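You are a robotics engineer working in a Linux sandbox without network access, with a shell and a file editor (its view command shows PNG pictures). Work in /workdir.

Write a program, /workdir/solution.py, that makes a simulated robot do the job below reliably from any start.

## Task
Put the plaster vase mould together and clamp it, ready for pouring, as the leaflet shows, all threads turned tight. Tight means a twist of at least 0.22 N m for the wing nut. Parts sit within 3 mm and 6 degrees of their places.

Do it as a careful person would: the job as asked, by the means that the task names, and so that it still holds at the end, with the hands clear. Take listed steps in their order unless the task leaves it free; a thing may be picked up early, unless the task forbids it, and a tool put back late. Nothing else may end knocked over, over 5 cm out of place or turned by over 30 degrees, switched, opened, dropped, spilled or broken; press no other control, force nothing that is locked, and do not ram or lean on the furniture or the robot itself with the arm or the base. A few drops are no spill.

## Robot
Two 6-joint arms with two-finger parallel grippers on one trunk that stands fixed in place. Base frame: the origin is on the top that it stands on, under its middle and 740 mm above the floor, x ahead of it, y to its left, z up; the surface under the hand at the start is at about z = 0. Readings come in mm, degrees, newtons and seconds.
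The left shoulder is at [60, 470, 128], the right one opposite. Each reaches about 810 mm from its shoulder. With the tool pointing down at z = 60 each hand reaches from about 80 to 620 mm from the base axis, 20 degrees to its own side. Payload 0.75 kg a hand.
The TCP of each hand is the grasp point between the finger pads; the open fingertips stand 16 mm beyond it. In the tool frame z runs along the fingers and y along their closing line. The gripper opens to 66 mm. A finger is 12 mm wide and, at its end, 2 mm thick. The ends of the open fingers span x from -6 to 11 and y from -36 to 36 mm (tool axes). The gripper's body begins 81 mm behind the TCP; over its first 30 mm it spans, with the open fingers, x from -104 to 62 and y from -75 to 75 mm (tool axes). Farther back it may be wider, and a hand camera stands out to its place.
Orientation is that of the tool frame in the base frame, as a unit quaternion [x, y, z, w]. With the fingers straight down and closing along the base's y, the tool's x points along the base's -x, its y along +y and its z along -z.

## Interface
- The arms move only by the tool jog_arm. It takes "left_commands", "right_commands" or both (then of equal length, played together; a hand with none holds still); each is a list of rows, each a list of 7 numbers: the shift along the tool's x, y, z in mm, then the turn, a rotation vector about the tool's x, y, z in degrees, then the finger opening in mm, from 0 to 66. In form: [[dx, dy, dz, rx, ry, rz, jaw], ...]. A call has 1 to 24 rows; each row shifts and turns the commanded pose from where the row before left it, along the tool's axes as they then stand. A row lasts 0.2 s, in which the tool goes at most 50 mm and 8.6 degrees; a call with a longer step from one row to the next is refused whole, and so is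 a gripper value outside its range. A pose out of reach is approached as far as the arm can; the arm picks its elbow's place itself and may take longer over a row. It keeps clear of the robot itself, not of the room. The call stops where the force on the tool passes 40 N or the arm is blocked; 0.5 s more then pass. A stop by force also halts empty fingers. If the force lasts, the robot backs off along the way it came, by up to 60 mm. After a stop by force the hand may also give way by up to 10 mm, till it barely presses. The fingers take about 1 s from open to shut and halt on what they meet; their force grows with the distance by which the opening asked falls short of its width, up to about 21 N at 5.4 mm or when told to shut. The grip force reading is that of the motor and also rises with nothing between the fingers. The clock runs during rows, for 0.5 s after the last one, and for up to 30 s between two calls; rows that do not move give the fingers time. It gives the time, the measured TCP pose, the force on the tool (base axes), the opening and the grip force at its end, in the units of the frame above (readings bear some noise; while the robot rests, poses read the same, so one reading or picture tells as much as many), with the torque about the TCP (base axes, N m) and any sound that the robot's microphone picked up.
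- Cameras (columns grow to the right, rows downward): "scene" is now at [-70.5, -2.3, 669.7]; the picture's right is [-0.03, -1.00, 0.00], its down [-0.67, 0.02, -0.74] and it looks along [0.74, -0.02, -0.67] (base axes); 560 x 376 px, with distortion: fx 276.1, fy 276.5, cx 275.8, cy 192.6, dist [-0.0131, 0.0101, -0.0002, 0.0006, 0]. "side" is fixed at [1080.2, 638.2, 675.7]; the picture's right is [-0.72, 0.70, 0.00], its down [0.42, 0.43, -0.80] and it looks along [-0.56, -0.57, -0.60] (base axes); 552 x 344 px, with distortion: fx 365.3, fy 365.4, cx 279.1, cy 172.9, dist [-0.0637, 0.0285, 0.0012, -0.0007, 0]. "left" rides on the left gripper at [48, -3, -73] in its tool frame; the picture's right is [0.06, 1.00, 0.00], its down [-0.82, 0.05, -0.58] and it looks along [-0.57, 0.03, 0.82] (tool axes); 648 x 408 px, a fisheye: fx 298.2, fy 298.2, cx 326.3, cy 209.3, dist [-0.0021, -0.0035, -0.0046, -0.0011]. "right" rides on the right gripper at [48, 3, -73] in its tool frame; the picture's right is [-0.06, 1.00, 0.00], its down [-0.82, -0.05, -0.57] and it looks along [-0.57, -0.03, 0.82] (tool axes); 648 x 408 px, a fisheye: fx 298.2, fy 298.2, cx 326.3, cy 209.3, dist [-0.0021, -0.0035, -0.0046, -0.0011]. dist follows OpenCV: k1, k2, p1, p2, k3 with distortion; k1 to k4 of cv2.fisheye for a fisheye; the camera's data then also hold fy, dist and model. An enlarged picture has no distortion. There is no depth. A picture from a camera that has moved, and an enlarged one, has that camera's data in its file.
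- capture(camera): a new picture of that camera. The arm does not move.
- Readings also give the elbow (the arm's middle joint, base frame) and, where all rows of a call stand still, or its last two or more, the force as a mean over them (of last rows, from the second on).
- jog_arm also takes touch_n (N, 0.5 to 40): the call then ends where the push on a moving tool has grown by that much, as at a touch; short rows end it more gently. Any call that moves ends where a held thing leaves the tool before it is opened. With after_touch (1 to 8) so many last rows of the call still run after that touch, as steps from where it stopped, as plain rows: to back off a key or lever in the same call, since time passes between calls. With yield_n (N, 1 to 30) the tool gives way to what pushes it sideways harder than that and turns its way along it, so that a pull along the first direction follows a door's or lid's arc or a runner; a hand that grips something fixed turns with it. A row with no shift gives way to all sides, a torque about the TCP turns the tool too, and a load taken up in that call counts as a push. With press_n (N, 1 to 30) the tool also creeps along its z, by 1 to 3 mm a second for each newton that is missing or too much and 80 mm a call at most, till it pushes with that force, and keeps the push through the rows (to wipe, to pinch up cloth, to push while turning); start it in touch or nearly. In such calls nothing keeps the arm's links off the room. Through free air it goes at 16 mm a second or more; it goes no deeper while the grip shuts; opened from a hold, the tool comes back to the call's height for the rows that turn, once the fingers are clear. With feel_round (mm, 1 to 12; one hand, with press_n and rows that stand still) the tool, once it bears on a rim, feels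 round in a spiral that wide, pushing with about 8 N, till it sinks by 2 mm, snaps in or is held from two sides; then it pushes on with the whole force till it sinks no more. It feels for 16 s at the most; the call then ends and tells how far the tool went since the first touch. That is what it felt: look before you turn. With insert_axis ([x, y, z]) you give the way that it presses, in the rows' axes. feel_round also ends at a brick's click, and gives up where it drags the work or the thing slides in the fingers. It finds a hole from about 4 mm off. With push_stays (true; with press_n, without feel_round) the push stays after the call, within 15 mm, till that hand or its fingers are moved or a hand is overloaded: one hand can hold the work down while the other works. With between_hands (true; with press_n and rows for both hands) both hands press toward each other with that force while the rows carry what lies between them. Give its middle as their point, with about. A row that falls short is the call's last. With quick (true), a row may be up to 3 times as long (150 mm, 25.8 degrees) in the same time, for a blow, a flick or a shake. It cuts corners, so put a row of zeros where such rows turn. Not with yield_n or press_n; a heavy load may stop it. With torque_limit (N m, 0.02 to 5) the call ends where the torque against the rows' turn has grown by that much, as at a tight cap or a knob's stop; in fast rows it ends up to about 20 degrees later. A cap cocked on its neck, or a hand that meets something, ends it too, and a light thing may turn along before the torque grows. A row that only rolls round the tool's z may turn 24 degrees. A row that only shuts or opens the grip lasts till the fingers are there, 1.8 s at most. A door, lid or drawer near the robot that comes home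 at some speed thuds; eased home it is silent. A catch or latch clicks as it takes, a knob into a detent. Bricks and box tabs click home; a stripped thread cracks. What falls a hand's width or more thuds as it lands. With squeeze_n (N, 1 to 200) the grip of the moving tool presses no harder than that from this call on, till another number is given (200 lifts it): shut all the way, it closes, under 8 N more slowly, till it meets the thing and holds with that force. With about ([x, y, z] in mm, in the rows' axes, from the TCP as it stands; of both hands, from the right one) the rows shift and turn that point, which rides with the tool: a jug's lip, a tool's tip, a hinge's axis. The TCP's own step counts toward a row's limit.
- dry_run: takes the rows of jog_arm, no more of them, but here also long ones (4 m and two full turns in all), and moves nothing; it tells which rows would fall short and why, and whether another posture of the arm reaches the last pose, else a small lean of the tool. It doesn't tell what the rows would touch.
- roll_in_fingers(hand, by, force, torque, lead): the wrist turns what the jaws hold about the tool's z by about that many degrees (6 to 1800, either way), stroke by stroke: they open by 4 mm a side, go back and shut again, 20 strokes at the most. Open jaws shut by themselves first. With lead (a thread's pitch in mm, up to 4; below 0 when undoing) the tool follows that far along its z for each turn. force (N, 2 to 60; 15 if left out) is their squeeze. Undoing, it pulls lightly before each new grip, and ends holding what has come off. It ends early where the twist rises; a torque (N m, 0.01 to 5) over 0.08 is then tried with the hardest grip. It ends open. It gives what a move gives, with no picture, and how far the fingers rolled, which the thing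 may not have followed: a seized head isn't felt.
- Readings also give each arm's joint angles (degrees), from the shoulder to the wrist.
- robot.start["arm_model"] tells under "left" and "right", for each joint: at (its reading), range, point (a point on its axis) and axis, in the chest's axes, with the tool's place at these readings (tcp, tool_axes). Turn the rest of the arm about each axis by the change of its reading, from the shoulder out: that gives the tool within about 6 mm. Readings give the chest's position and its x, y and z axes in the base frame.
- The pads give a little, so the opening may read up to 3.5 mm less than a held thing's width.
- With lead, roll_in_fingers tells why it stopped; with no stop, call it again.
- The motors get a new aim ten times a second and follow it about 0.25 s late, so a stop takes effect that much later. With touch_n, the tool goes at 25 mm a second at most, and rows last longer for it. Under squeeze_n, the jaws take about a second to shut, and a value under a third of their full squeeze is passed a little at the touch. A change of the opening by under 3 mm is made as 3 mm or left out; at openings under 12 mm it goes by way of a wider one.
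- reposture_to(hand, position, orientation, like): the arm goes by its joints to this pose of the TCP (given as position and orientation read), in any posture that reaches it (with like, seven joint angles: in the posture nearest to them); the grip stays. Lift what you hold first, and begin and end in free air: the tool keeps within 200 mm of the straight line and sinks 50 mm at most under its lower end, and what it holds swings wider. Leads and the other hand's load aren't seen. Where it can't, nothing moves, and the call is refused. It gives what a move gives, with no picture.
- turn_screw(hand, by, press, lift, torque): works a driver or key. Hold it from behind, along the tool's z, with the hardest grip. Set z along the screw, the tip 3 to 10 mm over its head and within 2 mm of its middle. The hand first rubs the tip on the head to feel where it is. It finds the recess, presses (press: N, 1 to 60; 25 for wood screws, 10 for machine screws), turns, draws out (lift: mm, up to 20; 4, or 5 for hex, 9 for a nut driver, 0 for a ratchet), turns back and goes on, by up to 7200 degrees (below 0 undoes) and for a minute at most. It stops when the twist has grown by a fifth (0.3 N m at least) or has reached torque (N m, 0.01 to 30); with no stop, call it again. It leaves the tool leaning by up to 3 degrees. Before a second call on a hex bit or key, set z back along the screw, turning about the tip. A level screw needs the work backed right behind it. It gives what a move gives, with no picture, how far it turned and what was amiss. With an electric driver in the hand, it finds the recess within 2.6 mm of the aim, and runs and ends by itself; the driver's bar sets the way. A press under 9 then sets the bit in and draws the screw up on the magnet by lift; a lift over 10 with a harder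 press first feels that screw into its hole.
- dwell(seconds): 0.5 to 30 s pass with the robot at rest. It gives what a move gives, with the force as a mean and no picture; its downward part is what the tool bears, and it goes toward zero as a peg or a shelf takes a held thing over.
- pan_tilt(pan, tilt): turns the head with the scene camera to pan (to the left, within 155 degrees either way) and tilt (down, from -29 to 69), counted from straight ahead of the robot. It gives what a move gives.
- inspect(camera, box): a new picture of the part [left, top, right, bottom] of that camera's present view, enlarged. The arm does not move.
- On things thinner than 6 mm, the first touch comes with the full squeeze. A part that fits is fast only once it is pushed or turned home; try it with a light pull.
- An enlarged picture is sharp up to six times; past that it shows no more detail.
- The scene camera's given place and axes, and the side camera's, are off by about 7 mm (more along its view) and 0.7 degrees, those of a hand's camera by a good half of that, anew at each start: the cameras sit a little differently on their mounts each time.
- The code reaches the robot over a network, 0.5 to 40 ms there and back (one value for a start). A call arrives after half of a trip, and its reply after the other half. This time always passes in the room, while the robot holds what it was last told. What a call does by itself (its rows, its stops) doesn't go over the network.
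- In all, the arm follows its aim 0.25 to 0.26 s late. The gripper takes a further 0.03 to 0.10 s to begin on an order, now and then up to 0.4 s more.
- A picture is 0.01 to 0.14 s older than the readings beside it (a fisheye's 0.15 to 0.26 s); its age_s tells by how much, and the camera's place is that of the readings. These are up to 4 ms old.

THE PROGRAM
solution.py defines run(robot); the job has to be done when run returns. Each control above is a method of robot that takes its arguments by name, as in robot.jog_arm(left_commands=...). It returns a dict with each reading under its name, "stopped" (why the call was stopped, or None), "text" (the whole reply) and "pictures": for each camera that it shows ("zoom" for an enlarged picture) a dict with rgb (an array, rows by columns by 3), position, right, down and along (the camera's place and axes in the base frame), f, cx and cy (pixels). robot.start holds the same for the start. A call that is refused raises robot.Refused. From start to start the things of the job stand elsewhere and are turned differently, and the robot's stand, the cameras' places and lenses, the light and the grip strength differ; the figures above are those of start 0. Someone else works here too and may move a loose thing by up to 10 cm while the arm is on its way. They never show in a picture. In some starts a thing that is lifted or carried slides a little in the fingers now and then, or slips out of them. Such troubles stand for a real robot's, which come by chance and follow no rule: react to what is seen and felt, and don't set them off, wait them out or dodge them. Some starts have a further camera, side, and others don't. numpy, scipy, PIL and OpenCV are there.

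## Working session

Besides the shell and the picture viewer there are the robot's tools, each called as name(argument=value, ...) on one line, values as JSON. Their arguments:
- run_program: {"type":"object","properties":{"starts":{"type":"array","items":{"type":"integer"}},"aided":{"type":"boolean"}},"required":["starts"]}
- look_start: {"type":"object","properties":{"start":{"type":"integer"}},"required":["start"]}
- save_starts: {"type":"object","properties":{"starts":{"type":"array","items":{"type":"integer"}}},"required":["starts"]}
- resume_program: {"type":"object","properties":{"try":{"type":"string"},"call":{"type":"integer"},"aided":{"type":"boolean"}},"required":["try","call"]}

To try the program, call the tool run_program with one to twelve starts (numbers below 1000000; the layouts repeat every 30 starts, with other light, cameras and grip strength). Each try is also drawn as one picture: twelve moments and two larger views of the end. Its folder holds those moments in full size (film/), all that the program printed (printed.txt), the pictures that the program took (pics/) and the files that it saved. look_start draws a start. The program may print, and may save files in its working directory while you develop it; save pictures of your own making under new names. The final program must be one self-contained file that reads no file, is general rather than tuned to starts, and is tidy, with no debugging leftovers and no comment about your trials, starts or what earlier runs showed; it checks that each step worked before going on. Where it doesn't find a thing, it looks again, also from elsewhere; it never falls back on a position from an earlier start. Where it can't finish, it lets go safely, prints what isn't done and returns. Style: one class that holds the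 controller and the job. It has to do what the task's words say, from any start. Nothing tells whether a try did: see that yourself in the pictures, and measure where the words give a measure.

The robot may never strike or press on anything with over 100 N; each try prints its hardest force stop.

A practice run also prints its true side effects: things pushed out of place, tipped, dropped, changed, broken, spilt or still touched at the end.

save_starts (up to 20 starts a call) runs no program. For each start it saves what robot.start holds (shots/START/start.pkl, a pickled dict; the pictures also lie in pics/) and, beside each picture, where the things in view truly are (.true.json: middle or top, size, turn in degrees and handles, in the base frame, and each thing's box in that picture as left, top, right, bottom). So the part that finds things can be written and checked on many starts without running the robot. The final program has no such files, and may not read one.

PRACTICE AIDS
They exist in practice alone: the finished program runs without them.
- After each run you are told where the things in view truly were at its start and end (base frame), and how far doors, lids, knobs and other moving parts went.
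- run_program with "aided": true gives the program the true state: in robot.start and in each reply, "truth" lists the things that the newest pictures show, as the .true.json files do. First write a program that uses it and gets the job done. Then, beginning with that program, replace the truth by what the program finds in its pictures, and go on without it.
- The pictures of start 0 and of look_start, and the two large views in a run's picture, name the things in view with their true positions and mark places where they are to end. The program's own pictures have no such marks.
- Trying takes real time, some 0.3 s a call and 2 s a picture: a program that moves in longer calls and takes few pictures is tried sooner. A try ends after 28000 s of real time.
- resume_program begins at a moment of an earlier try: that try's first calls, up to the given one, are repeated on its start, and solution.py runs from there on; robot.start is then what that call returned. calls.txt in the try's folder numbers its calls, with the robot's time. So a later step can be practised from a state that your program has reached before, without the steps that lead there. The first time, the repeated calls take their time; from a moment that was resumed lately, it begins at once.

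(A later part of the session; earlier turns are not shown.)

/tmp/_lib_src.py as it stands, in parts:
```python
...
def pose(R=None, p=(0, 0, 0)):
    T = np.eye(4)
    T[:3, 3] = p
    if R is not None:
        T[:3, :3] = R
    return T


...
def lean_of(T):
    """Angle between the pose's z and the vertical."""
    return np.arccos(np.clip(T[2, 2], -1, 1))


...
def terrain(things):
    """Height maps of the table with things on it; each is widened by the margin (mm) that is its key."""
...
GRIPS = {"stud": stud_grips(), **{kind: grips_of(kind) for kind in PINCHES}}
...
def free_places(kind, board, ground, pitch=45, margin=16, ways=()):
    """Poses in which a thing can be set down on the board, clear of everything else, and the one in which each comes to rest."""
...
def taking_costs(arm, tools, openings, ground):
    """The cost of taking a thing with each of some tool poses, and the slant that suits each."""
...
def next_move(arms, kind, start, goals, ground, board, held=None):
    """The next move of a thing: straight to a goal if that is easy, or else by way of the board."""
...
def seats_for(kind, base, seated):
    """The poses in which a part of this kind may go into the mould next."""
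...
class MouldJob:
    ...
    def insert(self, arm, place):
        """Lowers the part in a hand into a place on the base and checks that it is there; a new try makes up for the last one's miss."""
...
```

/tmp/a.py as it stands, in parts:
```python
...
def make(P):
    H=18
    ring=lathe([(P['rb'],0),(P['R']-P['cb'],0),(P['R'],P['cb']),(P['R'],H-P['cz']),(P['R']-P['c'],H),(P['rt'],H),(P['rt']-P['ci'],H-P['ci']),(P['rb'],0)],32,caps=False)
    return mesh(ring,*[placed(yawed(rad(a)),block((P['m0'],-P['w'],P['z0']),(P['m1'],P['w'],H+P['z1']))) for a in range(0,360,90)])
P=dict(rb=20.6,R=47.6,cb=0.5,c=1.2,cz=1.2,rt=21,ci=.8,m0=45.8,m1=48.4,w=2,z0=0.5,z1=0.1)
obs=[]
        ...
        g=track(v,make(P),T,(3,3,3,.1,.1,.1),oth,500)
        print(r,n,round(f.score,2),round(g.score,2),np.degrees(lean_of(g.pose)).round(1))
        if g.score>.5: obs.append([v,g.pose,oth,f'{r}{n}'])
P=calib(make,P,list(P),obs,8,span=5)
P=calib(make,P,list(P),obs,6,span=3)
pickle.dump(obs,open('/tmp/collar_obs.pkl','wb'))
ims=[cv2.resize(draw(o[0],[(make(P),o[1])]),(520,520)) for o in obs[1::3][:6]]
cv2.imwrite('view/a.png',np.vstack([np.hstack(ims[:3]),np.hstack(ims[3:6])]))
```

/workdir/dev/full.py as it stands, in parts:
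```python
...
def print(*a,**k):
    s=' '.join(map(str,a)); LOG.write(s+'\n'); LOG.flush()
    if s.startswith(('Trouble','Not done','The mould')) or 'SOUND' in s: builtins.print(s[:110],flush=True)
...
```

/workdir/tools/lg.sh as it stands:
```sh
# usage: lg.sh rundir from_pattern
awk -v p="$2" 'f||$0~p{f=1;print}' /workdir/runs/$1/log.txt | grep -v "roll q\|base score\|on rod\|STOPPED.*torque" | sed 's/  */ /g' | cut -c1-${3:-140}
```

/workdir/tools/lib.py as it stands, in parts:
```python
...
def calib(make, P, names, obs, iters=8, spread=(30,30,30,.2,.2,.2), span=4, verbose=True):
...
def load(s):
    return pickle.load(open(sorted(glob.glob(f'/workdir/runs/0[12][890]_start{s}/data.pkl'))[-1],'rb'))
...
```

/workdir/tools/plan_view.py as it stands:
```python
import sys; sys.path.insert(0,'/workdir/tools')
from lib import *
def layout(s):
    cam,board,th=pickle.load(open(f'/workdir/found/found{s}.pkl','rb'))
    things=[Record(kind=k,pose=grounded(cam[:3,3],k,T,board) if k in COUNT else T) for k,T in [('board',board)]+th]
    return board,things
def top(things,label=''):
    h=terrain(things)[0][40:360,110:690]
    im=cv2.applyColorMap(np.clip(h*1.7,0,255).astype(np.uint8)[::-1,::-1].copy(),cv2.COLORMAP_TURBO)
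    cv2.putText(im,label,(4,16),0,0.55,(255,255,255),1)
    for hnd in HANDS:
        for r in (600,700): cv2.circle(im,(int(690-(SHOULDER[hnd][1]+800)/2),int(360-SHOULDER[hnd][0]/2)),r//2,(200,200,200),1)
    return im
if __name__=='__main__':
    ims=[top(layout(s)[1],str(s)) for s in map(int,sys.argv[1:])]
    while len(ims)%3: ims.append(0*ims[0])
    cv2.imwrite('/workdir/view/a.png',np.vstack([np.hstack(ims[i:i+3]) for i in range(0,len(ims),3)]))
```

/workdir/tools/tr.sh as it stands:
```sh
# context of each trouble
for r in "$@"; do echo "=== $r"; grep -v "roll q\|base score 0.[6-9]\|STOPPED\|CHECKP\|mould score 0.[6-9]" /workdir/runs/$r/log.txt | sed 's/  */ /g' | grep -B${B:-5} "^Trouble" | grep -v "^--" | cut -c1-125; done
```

View /workdir/view/a.png

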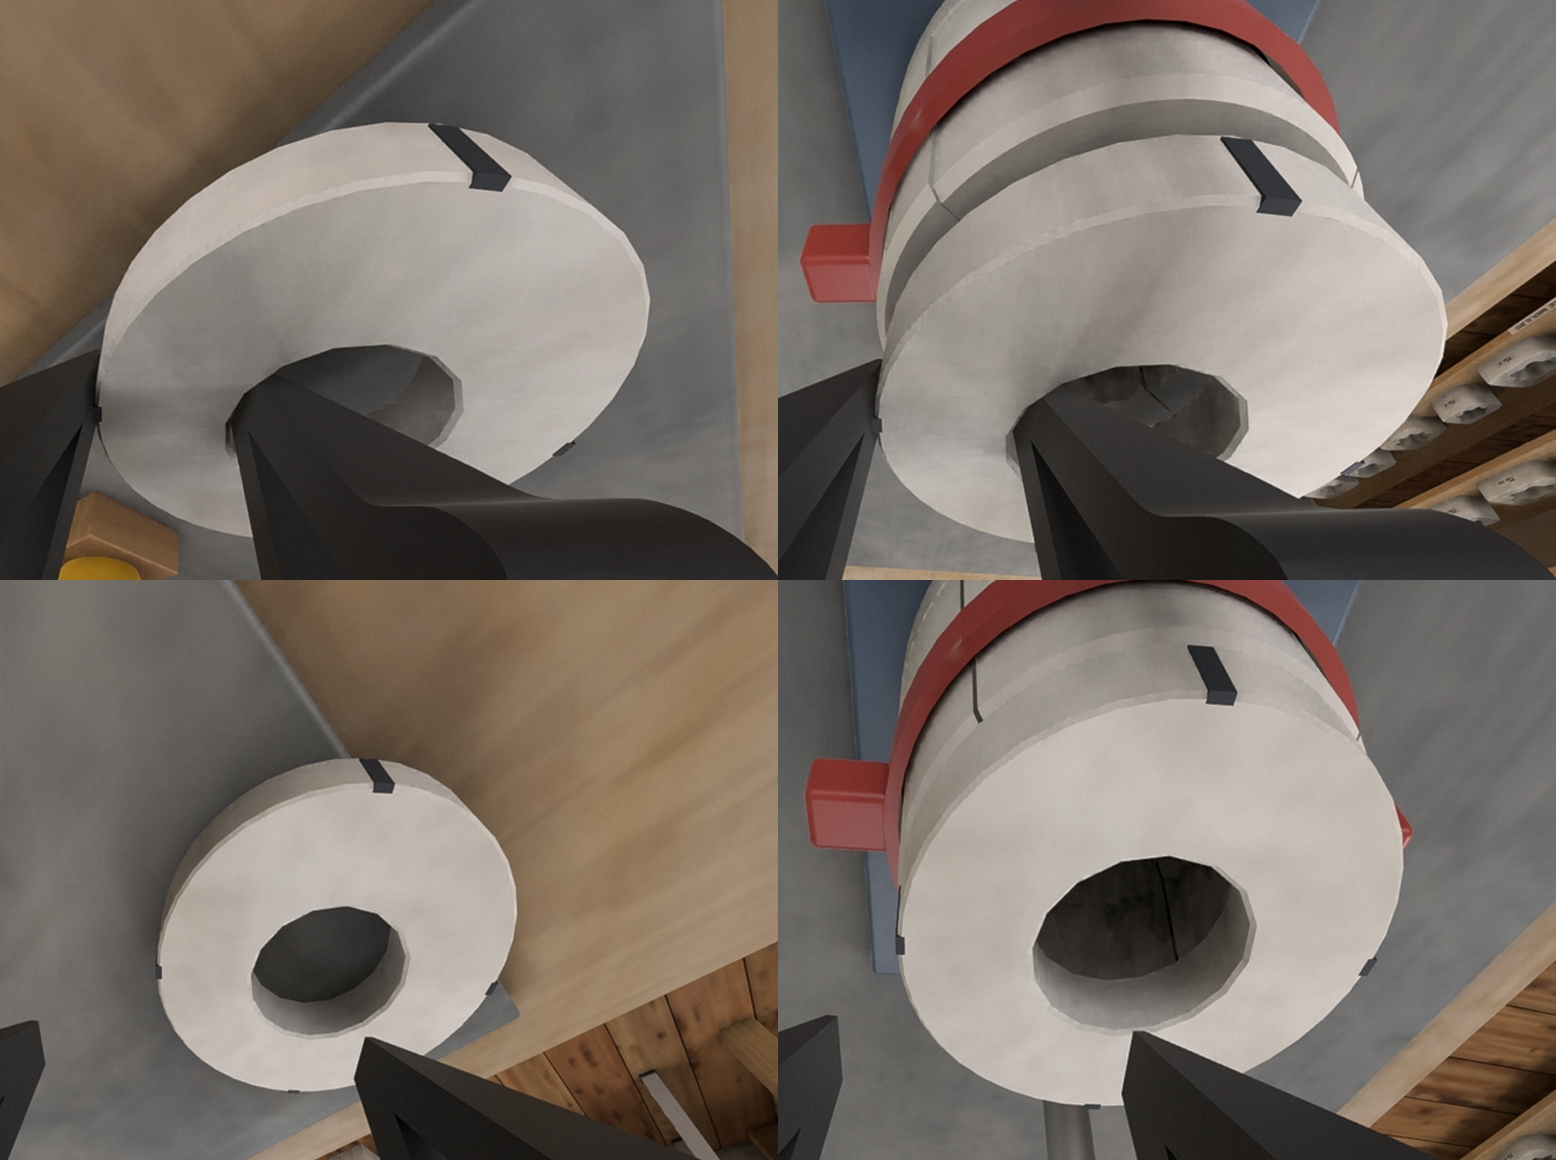

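```bash
cd /workdir; python3 - <<'E'
s=open('/tmp/a.py').read()
s=s.replace("g.score>.5:","g.score>.4:").replace("        print(r,n,","        0 and print(r,n,")
s=s.replace("P=dict(rb=20.6,R=47.6,cb=0.5,c=1.2,cz=1.2,rt=21,ci=.8,m0=45.8,m1=48.4,w=2,z0=0.5,z1=0.1)","P=dict(rb=20.6,R=48,c=1.2,cz=1.2,rt=21,m0=46,m1=48.2,w=2,z0=0.5,z1=0.1)")
s=s.replace("[(P['rb'],0),(P['R']-P['cb'],0),(P['R'],P['cb']),(P['R'],H-P['cz']),(P['R']-P['c'],H),(P['rt'],H),(P['rt']-P['ci'],H-P['ci']),(P['rb'],0)]","[(P['rb'],0),(P['R'],0),(P['R'],H-P['cz']),(P['R']-P['c'],H),(P['rt'],H),(P['rb'],0)]")
s=s.replace("P=calib(make,P,list(P),obs,8,span=5)","N=[k for k in P if k!='R']; P=calib(make,P,N,obs,8,span=7)").replace("P=calib(make,P,list(P),obs,6,span=3)","P=calib(make,P,N,obs,6,span=3); print([(o[3][-4:],o[1][2,3].round(1),np.degrees(lean_of(o[1])).round(1)) for o in obs])")
open('/tmp/a.py','w').write(s.replace("obs[1::3][:6]","obs[1::4][:6]"))
E
python3 /tmp/a.py | sed 's/np.float64//g'
```

```text
{'rb': 21.64, 'c': 0.71, 'cz': 0.93, 'rt': 21.44, 'm0': 46.44, 'm1': 48.12, 'w': 2.27, 'z0': 1.6, 'z1': 0.09} [0.68 0.62 0.56 0.58 0.57 0.55 0.58 0.59 0.59 0.7  0.66 0.58 0.58 0.63 0.7  0.61 0.56 0.63 0.73 0.66 0.5  0.54 0.54 0.36 0.39]
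{'rb': 21.55, 'c': 0.75, 'cz': 0.95, 'rt': 21.79, 'm0': 46.4, 'm1': 48.13, 'w': 2.31, 'z0': 1.48, 'z1': 0.03} [0.76 0.67 0.61 0.63 0.62 0.6  0.63 0.64 0.63 0.79 0.71 0.62 0.63 0.68 0.77 0.65 0.61 0.67 0.8  0.7  0.54 0.59 0.59 0.38 0.44]
[('3963', (9.9), (0.0)), ('3964', (32.7), (0.3)), ('3965', (123.6), (0.9)), ('3966', (111.5), (2.6)), ('3967', (129.0), (0.5)), ('3968', (111.6), (2.1)), ('3969', (127.1), (0.4)), ('3970', (114.9), (2.6)), ('3971', (127.6), (1.4)), ('3974', (9.8), (0.1)), ('3975', (34.2), (0.5)), ('3976', (124.3), (1.3)), ('3977', (111.1), (2.6)), ('3978', (108.1), (0.1)), ('4349', (9.4), (0.2)), ('4350', (34.4), (0.7)), ('4351', (124.4), (1.8)), ('4353', (107.9), (0.1)), ('4854', (9.8), (0.1)), ('4855', (34.1), (0.7)), ('4856', (122.7), (1.3)), ('4857', (115.8), (1.4)), ('4858', (124.0), (0.8)), ('4859', (110.2), (0.4)), ('4860', (108.8), (0.2))]
```

View /workdir/view/a.png

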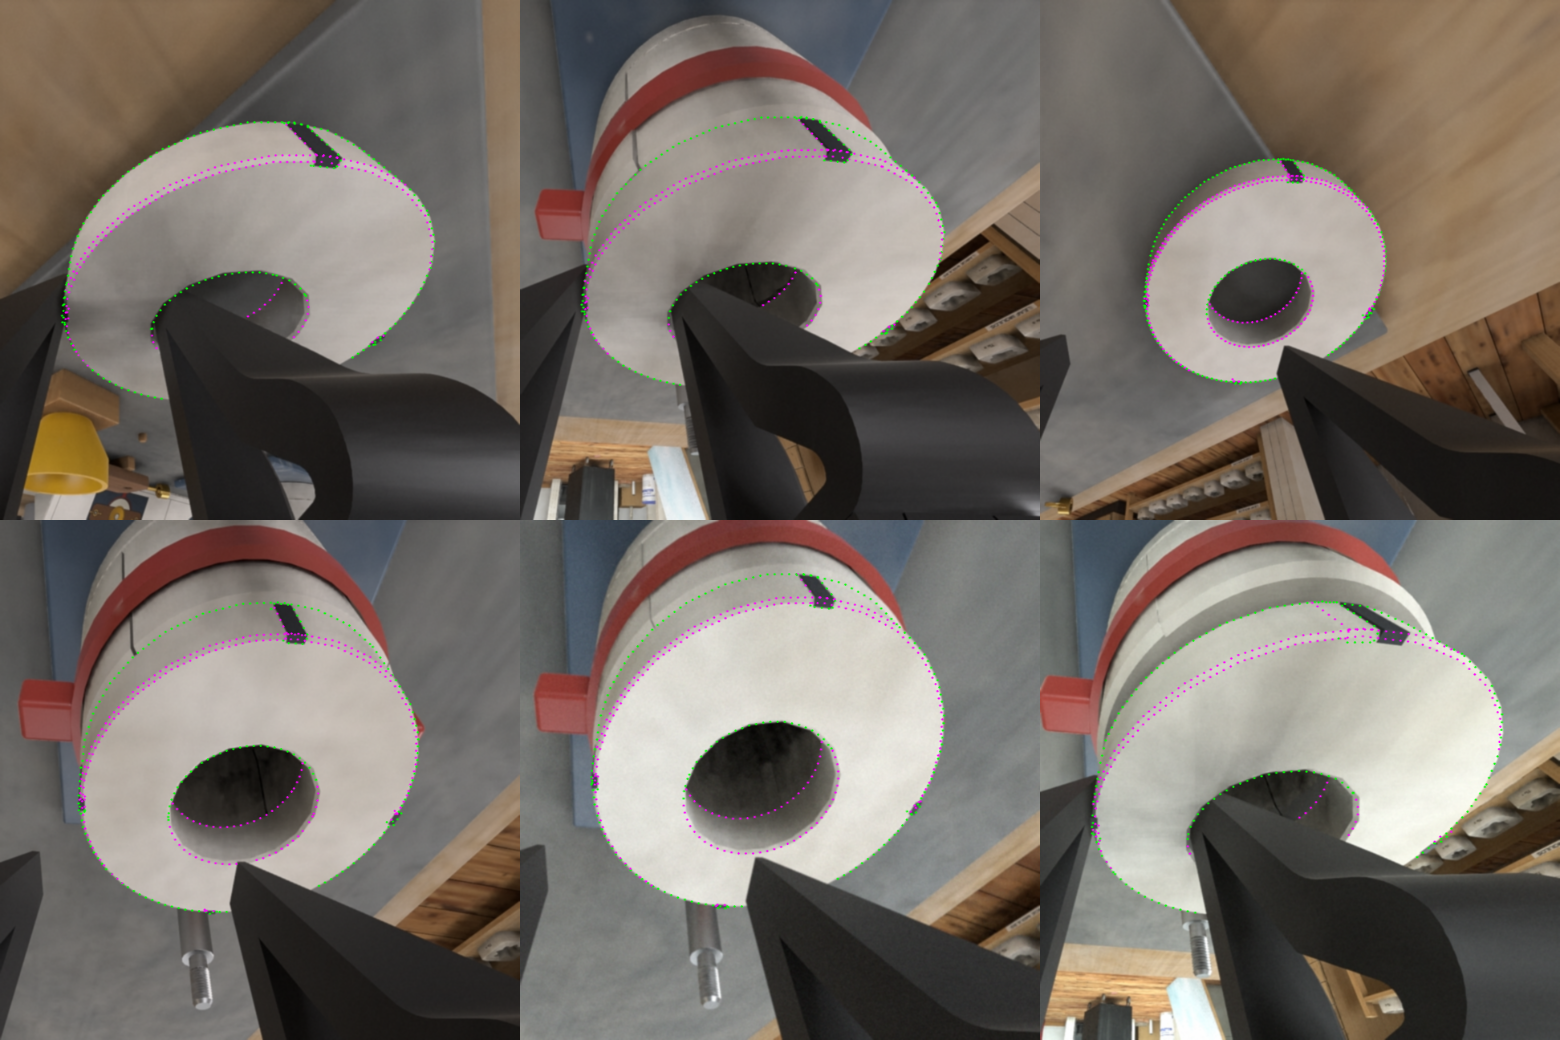

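```bash
cd /workdir; cat > /tmp/a.py <<'E'
import sys,re; sys.path.insert(0,'/workdir/tools')
from plan_view import *
def job(path):
    J=Record(**pickle.load(open(path,'rb'))); J.all=[*J.fixtures,*([J.base] if J.base else []),*J.seated,*J.loose]
    for a in J.arms: a.mishaps={k:0*GRIPS[k].cost for k in GRIPS}
    return J
open('/workdir/tools/jobs.py','w').write(open('/tmp/a.py').read().split("open('/workdir/tools/jobs")[0])
for cp in (1,65):
    J=job(f'runs/047_start32/cp_{cp}.pkl')
    nut=min([t for t in J.loose if t.kind=='nut'],key=lambda t:t.pose[0,3]); print(nut.pose.round(2), J.board[:2,3], J.fixtures[2].pose[:2,3], J.base.pose[:2,3])
    g=terrain([t for t in J.all if t is not nut]); G=GRIPS['nut']
    for a in J.arms:
        c,s=taking_costs(a,nut.pose@G.tool,G.opening,g); c=c+G.cost
        print(a.hand,np.isfinite(c).sum(),[(round(c[k],1),round(G.width[k])) for k in np.argsort(c)[:6]])
    goals=seats_for('nut',J.base.pose,[])
    m=next_move(J.arms,'nut',nut.pose,goals,g,J.board); print(m and (m.cost,m.count))
    m=next_move(J.arms,'nut',nut.pose,free_places('nut',J.board,g),g,J.board); print(m and (m.cost,m.count))
cv2.imwrite('view/a.png',cv2.resize(top(J.all),None,fx=2,fy=2))
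E
python3 /tmp/a.py | sed 's/np.float64//g'; grep -n "plan nut\|nut score" runs/047_start32/log.txt | head -20 | cut -c1-170
```

```text
[[  0.91  -0.28   0.3  289.19]
 [  0.29  -0.07  -0.95 -28.96]
 [  0.28   0.96   0.02  20.31]
 [  0.     0.     0.     1.  ]] [450.57 -83.03] [166.21 -67.  ] [422.57 -72.43]
left 54 [((2.3), 12), ((2.8), 11), ((3.0), 11), ((3.1), 11), ((3.2), 11), ((3.3), 11)]
right 70 [((1.2), 12), ((1.5), 12), ((1.6), 12), ((1.9), 12), ((1.9), 12), ((2.7), 12)]
(np.float32(9.289097), 2)
(np.float32(6.729549), 1)
[[  0.86  -0.4    0.32 286.35]
 [  0.3   -0.11  -0.95 -27.69]
 [  0.42   0.91   0.03  21.45]
 [  0.     0.     0.     1.  ]] [365.42 -57.61] [166.21 -67.  ] [397.61 -48.18]
left 36 [((2.9), 12), ((3.5), 11), ((4.0), 11), ((4.2), 11), ((4.6), 12), ((4.9), 12)]
right 64 [((2.4), 12), ((2.7), 12), ((2.8), 12), ((2.9), 12), ((3.0), 12), ((3.3), 12)]
None
None
5:   v1 nut score 0.48 share 0.91 moved [ 3.8  6.  -0.4  5.   1.1 71.4]
6:   v1 nut score 0.50 share 0.83 moved [ -2.7   7.1  -0.1  -9.5   2.7 -75.4]
7:   v1 nut score 0.33 share 0.96 moved [  2.8 -22.1  -0.5  -7.1  12.8  70.9]
8:   v1 nut score 0.23 share 0.86 moved [ -1.7  -8.6  -0.3   3.4  -2.  -83. ]
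9:   v1 nut score 0.33 share 0.90 moved [-12.2  -7.2   0.6  19.9  -1.2 -21.9]
10:   v1 nut score 0.28 share 0.87 moved [12.1 -5.  -0.5  4.5  1.5 21.2]
11:   v1 nut score 0.29 share 0.92 moved [  2.   10.   -1.   -0.6   7.7 158.3]
12:   v1 nut score 0.46 share 0.70 moved [-13.4   3.9  -0.5 -14.5  -5.5 175.2]
580:   v319 nut score 0.33 share 0.82 moved [ 7.1  4.9 -0.1 -0.7  0.2  4.3]
581:   v319 nut score 0.28 share 0.94 moved [-10.4   2.4  -0.5  -0.4  -3.1   0.9]
582:   v319 nut score 0.49 share 0.93 moved [  3.5   5.8  -0.7  -3.4   0.9 -81. ]
583:   v319 nut score 0.51 share 0.86 moved [ -2.    7.   -1.5  -3.4  -6.4 -74.4]
584:   v319 nut score 0.28 share 0.94 moved [-10.2 -12.5   0.8   8.6  -2.7  53.8]
585:   v319 nut score 0.27 share 0.86 moved [17.4  7.2  0.4 -4.5 10.4 38.6]
586:   v319 nut score 0.30 share 0.82 moved [-13.4  -8.6   0.8  21.8  -1.8 -21. ]
587:   v319 nut score 0.30 share 0.89 moved [  0.5 -13.1   0.1   2.4   1.1 -18. ]
588:   v319 nut score 0.28 share 0.87 moved [  0.1 -12.8  -0.2  -0.6  -8.5   0.4]
589:   v319 nut score 0.43 share 0.89 moved [  0.7   2.    0.3  -3.5  -7.5 172.9]
617:   v332 nut score 0.32 share 0.79 moved [ 3.   2.1 -0.8 -0.5 -0.2  6.2]
618:   v332 nut score 0.17 share 0.93 moved [ 9.9 -3.9  0.9 -0.6 -0.4  6.7]
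```

View /workdir/view/a.png

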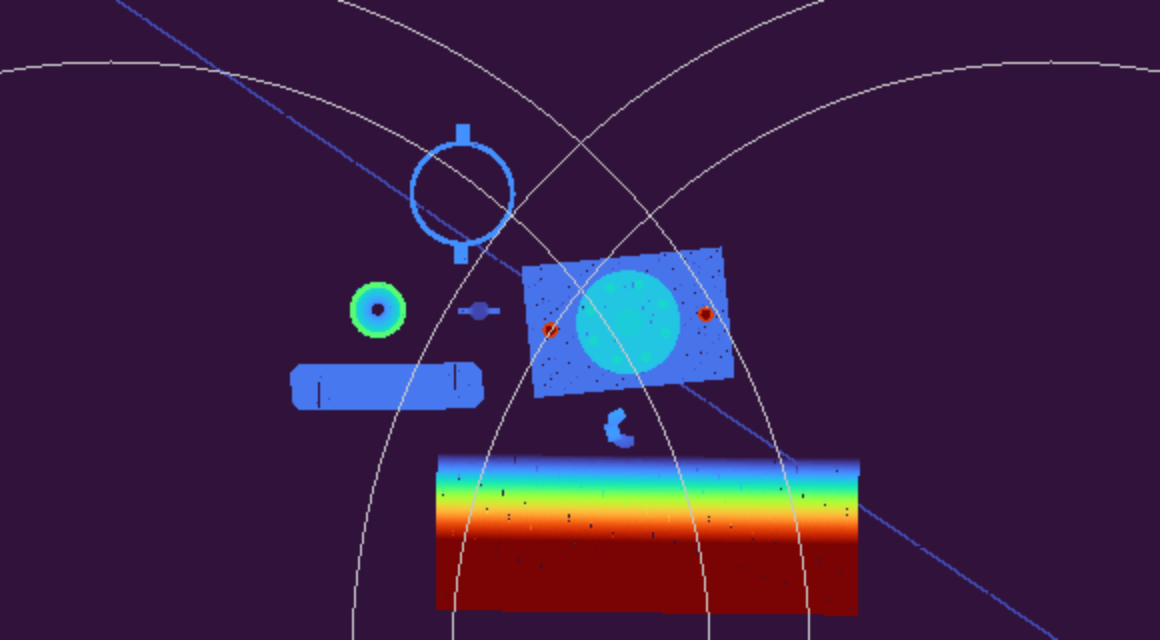

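```bash
cd /workdir; for s in 32 43 39 48; do echo == $s; grep " pull \|new.*ba(\|calibrate" runs/047_start$s/log.txt | sed 's/np.float64//; s/  */ /g; s/ fu(.*//' | head -12 | tr '\n' ';'; echo; done; for s in 43 39 48; do echo == $s; sh tools/lg.sh 047_start$s "fit_part nut" 150 | grep -v "mould score\|CHECK\|settle\|roll" | grep "plan\|closed\|^\[\|Troub\|misfit" | uniq; done
```

```text
== 32
 new ba(421,-83,90/0);[12] calibrate left;[68] calibrate right; pull 1 [-23. 39.8 0. ] ('right', (2.3), 30); new ba(423,-72,89/0); pull 1 [-39.8 23. 0. ] ('left', (1.8), 15); new ba(407,-47,101/0); pull -1 [-18.4 18.4 0. ] ('right', (0.8), 0); new ba(407,-47,101/0); pull -1 [-18.4 18.4 0. ] ('right', (0.8), 0); new ba(407,-47,101/0); pull -1 [-18.4 18.4 0. ] ('right', (0.8), 0);
== 43
 new ba(429,-35,89/0);[12] calibrate left;[72] calibrate right; pull 1 [-63.8 17.1 0. ] ('left', (1.1), 15); new ba(401,-11,107/0);
== 39
 new ba(441,-42,90/0);[12] calibrate left;[66] calibrate right; pull 1 [-23. 39.8 0. ] ('left', (1.7), 15); new ba(433,-9,100/0);[161] calibrate left;[214] calibrate right;
== 48
 new ba(428,-56,89/0);[12] calibrate left;[63] calibrate right; pull -1 [-46. 0. 0.] ('right', (0.8), 0); new ba(410,-68,78/0); pull 1 [-63.8 17.1 0. ] ('left', (1.2), 15); new ba(387,-44,95/0);
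== 43
[785] fit_part nut
 plan nut left cost 10.7 n2 lean 9/45 s0 w12 at [18. 10. 19.] from [279. 279.] t64 r5 to [526. 218. 16.] t27 1.8s
 plan nut left cost 17.5 n3 lean 31/11 s0 w11 at [-1. 19. 6.] from [397. 396.] t121 r1 to [535. 151. 20.] t90 1.5s
 plan nut left cost 10.7 n2 lean 9/45 s0 w12 at [18. 10. 19.] from [279. 279.] t64 r5 to [526. 218. 16.] t27 1.6s
 plan nut left cost 12.2 n2 lean 21/40 s12 w12 at [16. 12. 15.] from [279. 278.] t68 r5 to [458. 151. 16.] t27 1.8s
 closed 12.6 21.1
 plan nut left cost 10.2 n2 lean 26/47 s0 w12 at [17. 13. 14.] from [282. 280.] t65 r0 to [531. 284. 16.] t27 1.7s
[818] set_down left 
 plan nut left cost 1.0 n1 lean 0/0 s0 w17 at [ 1. 0. 18.] from [527. 280.] t0 r0 to [379. 63. 146.] t0 0.1s
 closed 15.9 21.3
 plan nut left cost 1.0 n1 lean 0/1 s0 w17 at [ 2. 0. 19.] from [529. 284.] t1 r0 to [379. 63. 146.] t0 0.0s
 misfit 0.47 [0.1 0.7 0.9 0.1 0.4 0.3]
[902] tighten nut
[1067] fit_part nut
 plan nut left cost 21.6 n3 lean 34/33 s0 w11 at [-6. 17. 6.] from [397. 396.] t121 r1 to [601. 15. 20.] t90 2.9s
 plan nut left cost 21.6 n3 lean 34/33 s0 w11 at [-6. 17. 6.] from [397. 396.] t121 r1 to [601. 15. 20.] t90 2.8s
 closed 10.5 20.9
 plan nut left cost 20.3 n3 lean 35/34 s0 w11 at [-7. 19. 6.] from [399. 394.] t118 r1 to [601. 15. 20.] t90 2.6s
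[1088] set_down left 
 plan nut right cost 11.6 n2 lean 49/16 s12 w12 at [18. 8. 18.] from [601. 15.] t90 r18 to [ 319. -388. 16.] t27 1.2s
 closed 12.3 20.7
 plan nut right cost 8.1 n2 lean 48/24 s0 w12 at [19. 9. 18.] from [600. 13.] t89 r17 to [ 319. -388. 16.] t27 1.3s
[1142] set_down right 
 plan nut right cost 1.8 n1 lean 0/0 s0 w17 at [ 1. 0. 18.] from [ 318. -392.] t0 r0 to [424. -86. 146.] t0 0.1s
 closed 15.9 20.9
 plan nut right cost 1.5 n1 lean 0/2 s0 w17 at [ 2. 0. 19.] from [ 318. -388.] t2 r1 to [424. -86. 146.] t0 0.0s
 misfit 0.60 [-0.2 -1.5 0.6 1. -0.5 -1.2]
[1218] tighten nut
[1375] fit_part funnel
 plan funnel left cost 2.0 n1 lean 15/15 s0 w3 at [22. 14. 57.] from [427. 232.] t1 r1 to [401. -11. 120.] t0 0.4s
 closed 3.9 20.9
 plan funnel left cost 2.2 n1 lean 15/14 s0 w3 at [21. 13. 57.] from [428. 232.] t1 r-1 to [401. -11. 120.] t0 0.1s
 misfit 0.83 [ 0.2 -1.5 1.7 -1.2 1.1 0.5]
 misfit 0.78 [ 0.1 -1. 1.6 -0. -0.6 -0.2]
== 39
[892] fit_part nut
 plan nut left cost 16.7 n2 lean 25/40 s0 w41 at [ 0. 11. 18.] from [328. 60.] t93 r-1 to [534. 216. 16.] t27 3.6s
 plan nut left cost 14.6 n2 lean 31/40 s12 w12 at [-16. 12. 15.] from [633. 68.] t90 r-2 to [463. 213. 16.] t27 1.9s
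 plan nut left cost 14.6 n2 lean 31/40 s12 w12 at [-16. 12. 15.] from [633. 68.] t90 r-2 to [463. 213. 16.] t27 2.1s
 plan nut left cost 15.7 n2 lean 42/22 s24 w12 at [-17. 8. 18.] from [634. 65.] t90 r-17 to [463. 214. 16.] t27 2.1s
 closed 13.3 19.9
 plan nut left cost 10.4 n2 lean 41/31 s0 w12 at [-19. 8. 16.] from [632. 63.] t86 r-17 to [462. 209. 16.] t27 2.0s
[928] set_down left 
 plan nut left cost 3.1 n1 lean 0/0 s0 w17 at [ 1. 0. 18.] from [467. 210.] t0 r0 to [420. 68. 146.] t0 0.1s
 closed 16.1 20.5
 plan nut left cost 2.7 n1 lean 1/1 s0 w17 at [ 2. 0. 18.] from [463. 208.] t1 r-0 to [420. 68. 146.] t0 0.0s
 misfit 0.44 [-0.4 0.6 0.9 0.1 0.3 -0.5]
[1019] tighten nut
[1185] fit_part nut
 plan nut right cost 23.6 n3 lean 25/4 s12 w11 at [ 2. 19. 6.] from [328. 60.] t93 r-1 to [ 323. -398. 20.] t90 14.0s
 plan nut right cost 23.6 n3 lean 25/4 s12 w11 at [ 2. 19. 6.] from [328. 60.] t93 r-1 to [ 323. -398. 20.] t90 13.9s
 plan nut left cost 20.0 n3 lean 42/22 s0 w12 at [-20. 5. 22.] from [326. 59.] t87 r-19 to [329. 4. 16.] t27 4.0s
 plan nut left cost 21.4 n3 lean 25/40 s0 w12 at [-16. 12. 15.] from [327. 59.] t90 r-17 to [462. 210. 16.] t27 4.8s
 closed 11.5 19.8
 plan nut left cost 20.2 n3 lean 25/40 s0 w12 at [-16. 13. 16.] from [326. 59.] t90 r-17 to [462. 210. 16.] t27 3.8s
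[1274] set_down left 
 plan nut left cost 14.2 n2 lean 22/22 s0 w17 at [ 6. 0. 17.] from [467. 210.] t0 r0 to [ 333. -128. 12.] t0 1.2s
 closed 16.1 20.3
 plan nut left cost 13.2 n2 lean 22/22 s0 w17 at [ 7. 0. 16.] from [460. 209.] t2 r0 to [ 333. -128. 12.] t0 1.6s
[1324] set_down left 
 plan nut right cost 2.9 n1 lean 0/0 s0 w17 at [ 1. 0. 18.] from [ 333. -128.] t0 r0 to [447. -86. 146.] t0 0.2s
 closed 16.1 19.5
 plan nut right cost 2.1 n1 lean 1/1 s0 w17 at [ 1. 0. 19.] from [ 334. -127.] t0 r0 to [447. -86. 146.] t0 0.0s
 misfit 0.47 [-0.2 -1.1 0.9 0.3 -0.5 0.6]
[1415] tighten nut
[1580] fit_part funnel
 plan funnel left cost 2.2 n1 lean 29/30 s0 w54 at [ 8. 2. 55.] from [429. 309.] t1 r1 to [433. -9. 120.] t0 0.4s
 closed 52.1 19.8
 plan funnel left cost 1.3 n1 lean 30/30 s0 w54 at [ 8. 2. 56.] from [427. 306.] t0 r-0 to [433. -9. 120.] t0 0.0s
 misfit 0.76 [-1.9 -0.1 1.3 -0.1 1.2 0.2]
 misfit 0.76 [-1.6 0.5 1.5 0.1 -0.3 0.3]
== 48
[655] fit_part nut
 plan nut left cost 12.3 n2 lean 46/22 s0 w12 at [-17. 8. 18.] from [428. 91.] t91 r-17 to [453. 127. 16.] t27 1.7s
 plan nut left cost 10.1 n2 lean 21/40 s0 w12 at [-15. 10. 14.] from [397. 165.] t85 r-22 to [461. 126. 16.] t27 1.6s
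 closed 11.5 32.2
 plan nut left cost 9.7 n2 lean 25/41 s0 w12 at [-16. 12. 16.] from [396. 162.] t91 r-17 to [461. 126. 16.] t27 1.6s
[679] set_down left 
 plan nut left cost 2.8 n1 lean 0/0 s0 w17 at [-2. 0. 18.] from [456. 124.] t0 r0 to [380. 33. 146.] t0 0.2s
 closed 15.9 33.0
 plan nut left cost 1.8 n1 lean 1/1 s0 w17 at [-2. 0. 18.] from [462. 131.] t2 r1 to [380. 33. 146.] t0 0.0s
 misfit 2.93 [-0.3 -0. 5.9 1.5 -1. -0.8]
 misfit 0.56 [ 1.3 -0.4 1.1 0.7 -0.4 -0.9]
[771] tighten nut
[983] fit_part nut
 plan nut left cost 19.7 n3 lean 21/42 s12 w12 at [-15. 10. 14.] from [428. 91.] t91 r-17 to [519. -8. 16.] t27 3.2s
 plan nut left cost 19.7 n3 lean 21/42 s12 w12 at [-15. 10. 14.] from [428. 91.] t91 r-17 to [519. -8. 16.] t27 3.1s
 closed 11.5 33.2
 plan nut left cost 16.3 n3 lean 19/45 s0 w12 at [-17. 9. 14.] from [427. 91.] t87 r-15 to [524. -75. 16.] t27 2.2s
[1010] set_down left 
 plan nut right cost 6.8 n1 lean 12/0 s12 w17 at [-2. 0. 18.] from [522. -79.] t0 r0 to [ 399. -121. 146.] t0 0.1s
 closed 15.9 33.0
 plan nut right cost 0.8 n1 lean 12/0 s0 w17 at [-2. -0. 18.] from [523. -72.] t12 r0 to [ 399. -121. 146.] t0 0.0s
 misfit 0.83 [2.1 0.3 0.6 0.3 1.1 0.2]
[1103] tighten nut
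[1262] fit_part funnel
 plan funnel left cost 1.9 n1 lean 25/30 s0 w54 at [ 1. -3. 58.] from [400. 326.] t5 r2 to [389. -45. 120.] t0 0.5s
 plan funnel left cost 1.9 n1 lean 25/30 s0 w54 at [ 1. -3. 58.] from [400. 326.] t5 r2 to [389. -45. 120.] t0 0.4s
 closed 52.5 32.8
 plan funnel left cost 1.4 n1 lean 25/30 s0 w54 at [ 0. -2. 57.] from [399. 323.] t5 r-0 to [389. -45. 120.] t0 0.1s
 misfit 0.43 [-0.1 1.1 0.6 0.2 0.2 -0.8]
 misfit 0.49 [0.2 1.2 0.5 0.3 0. 0.1]
```

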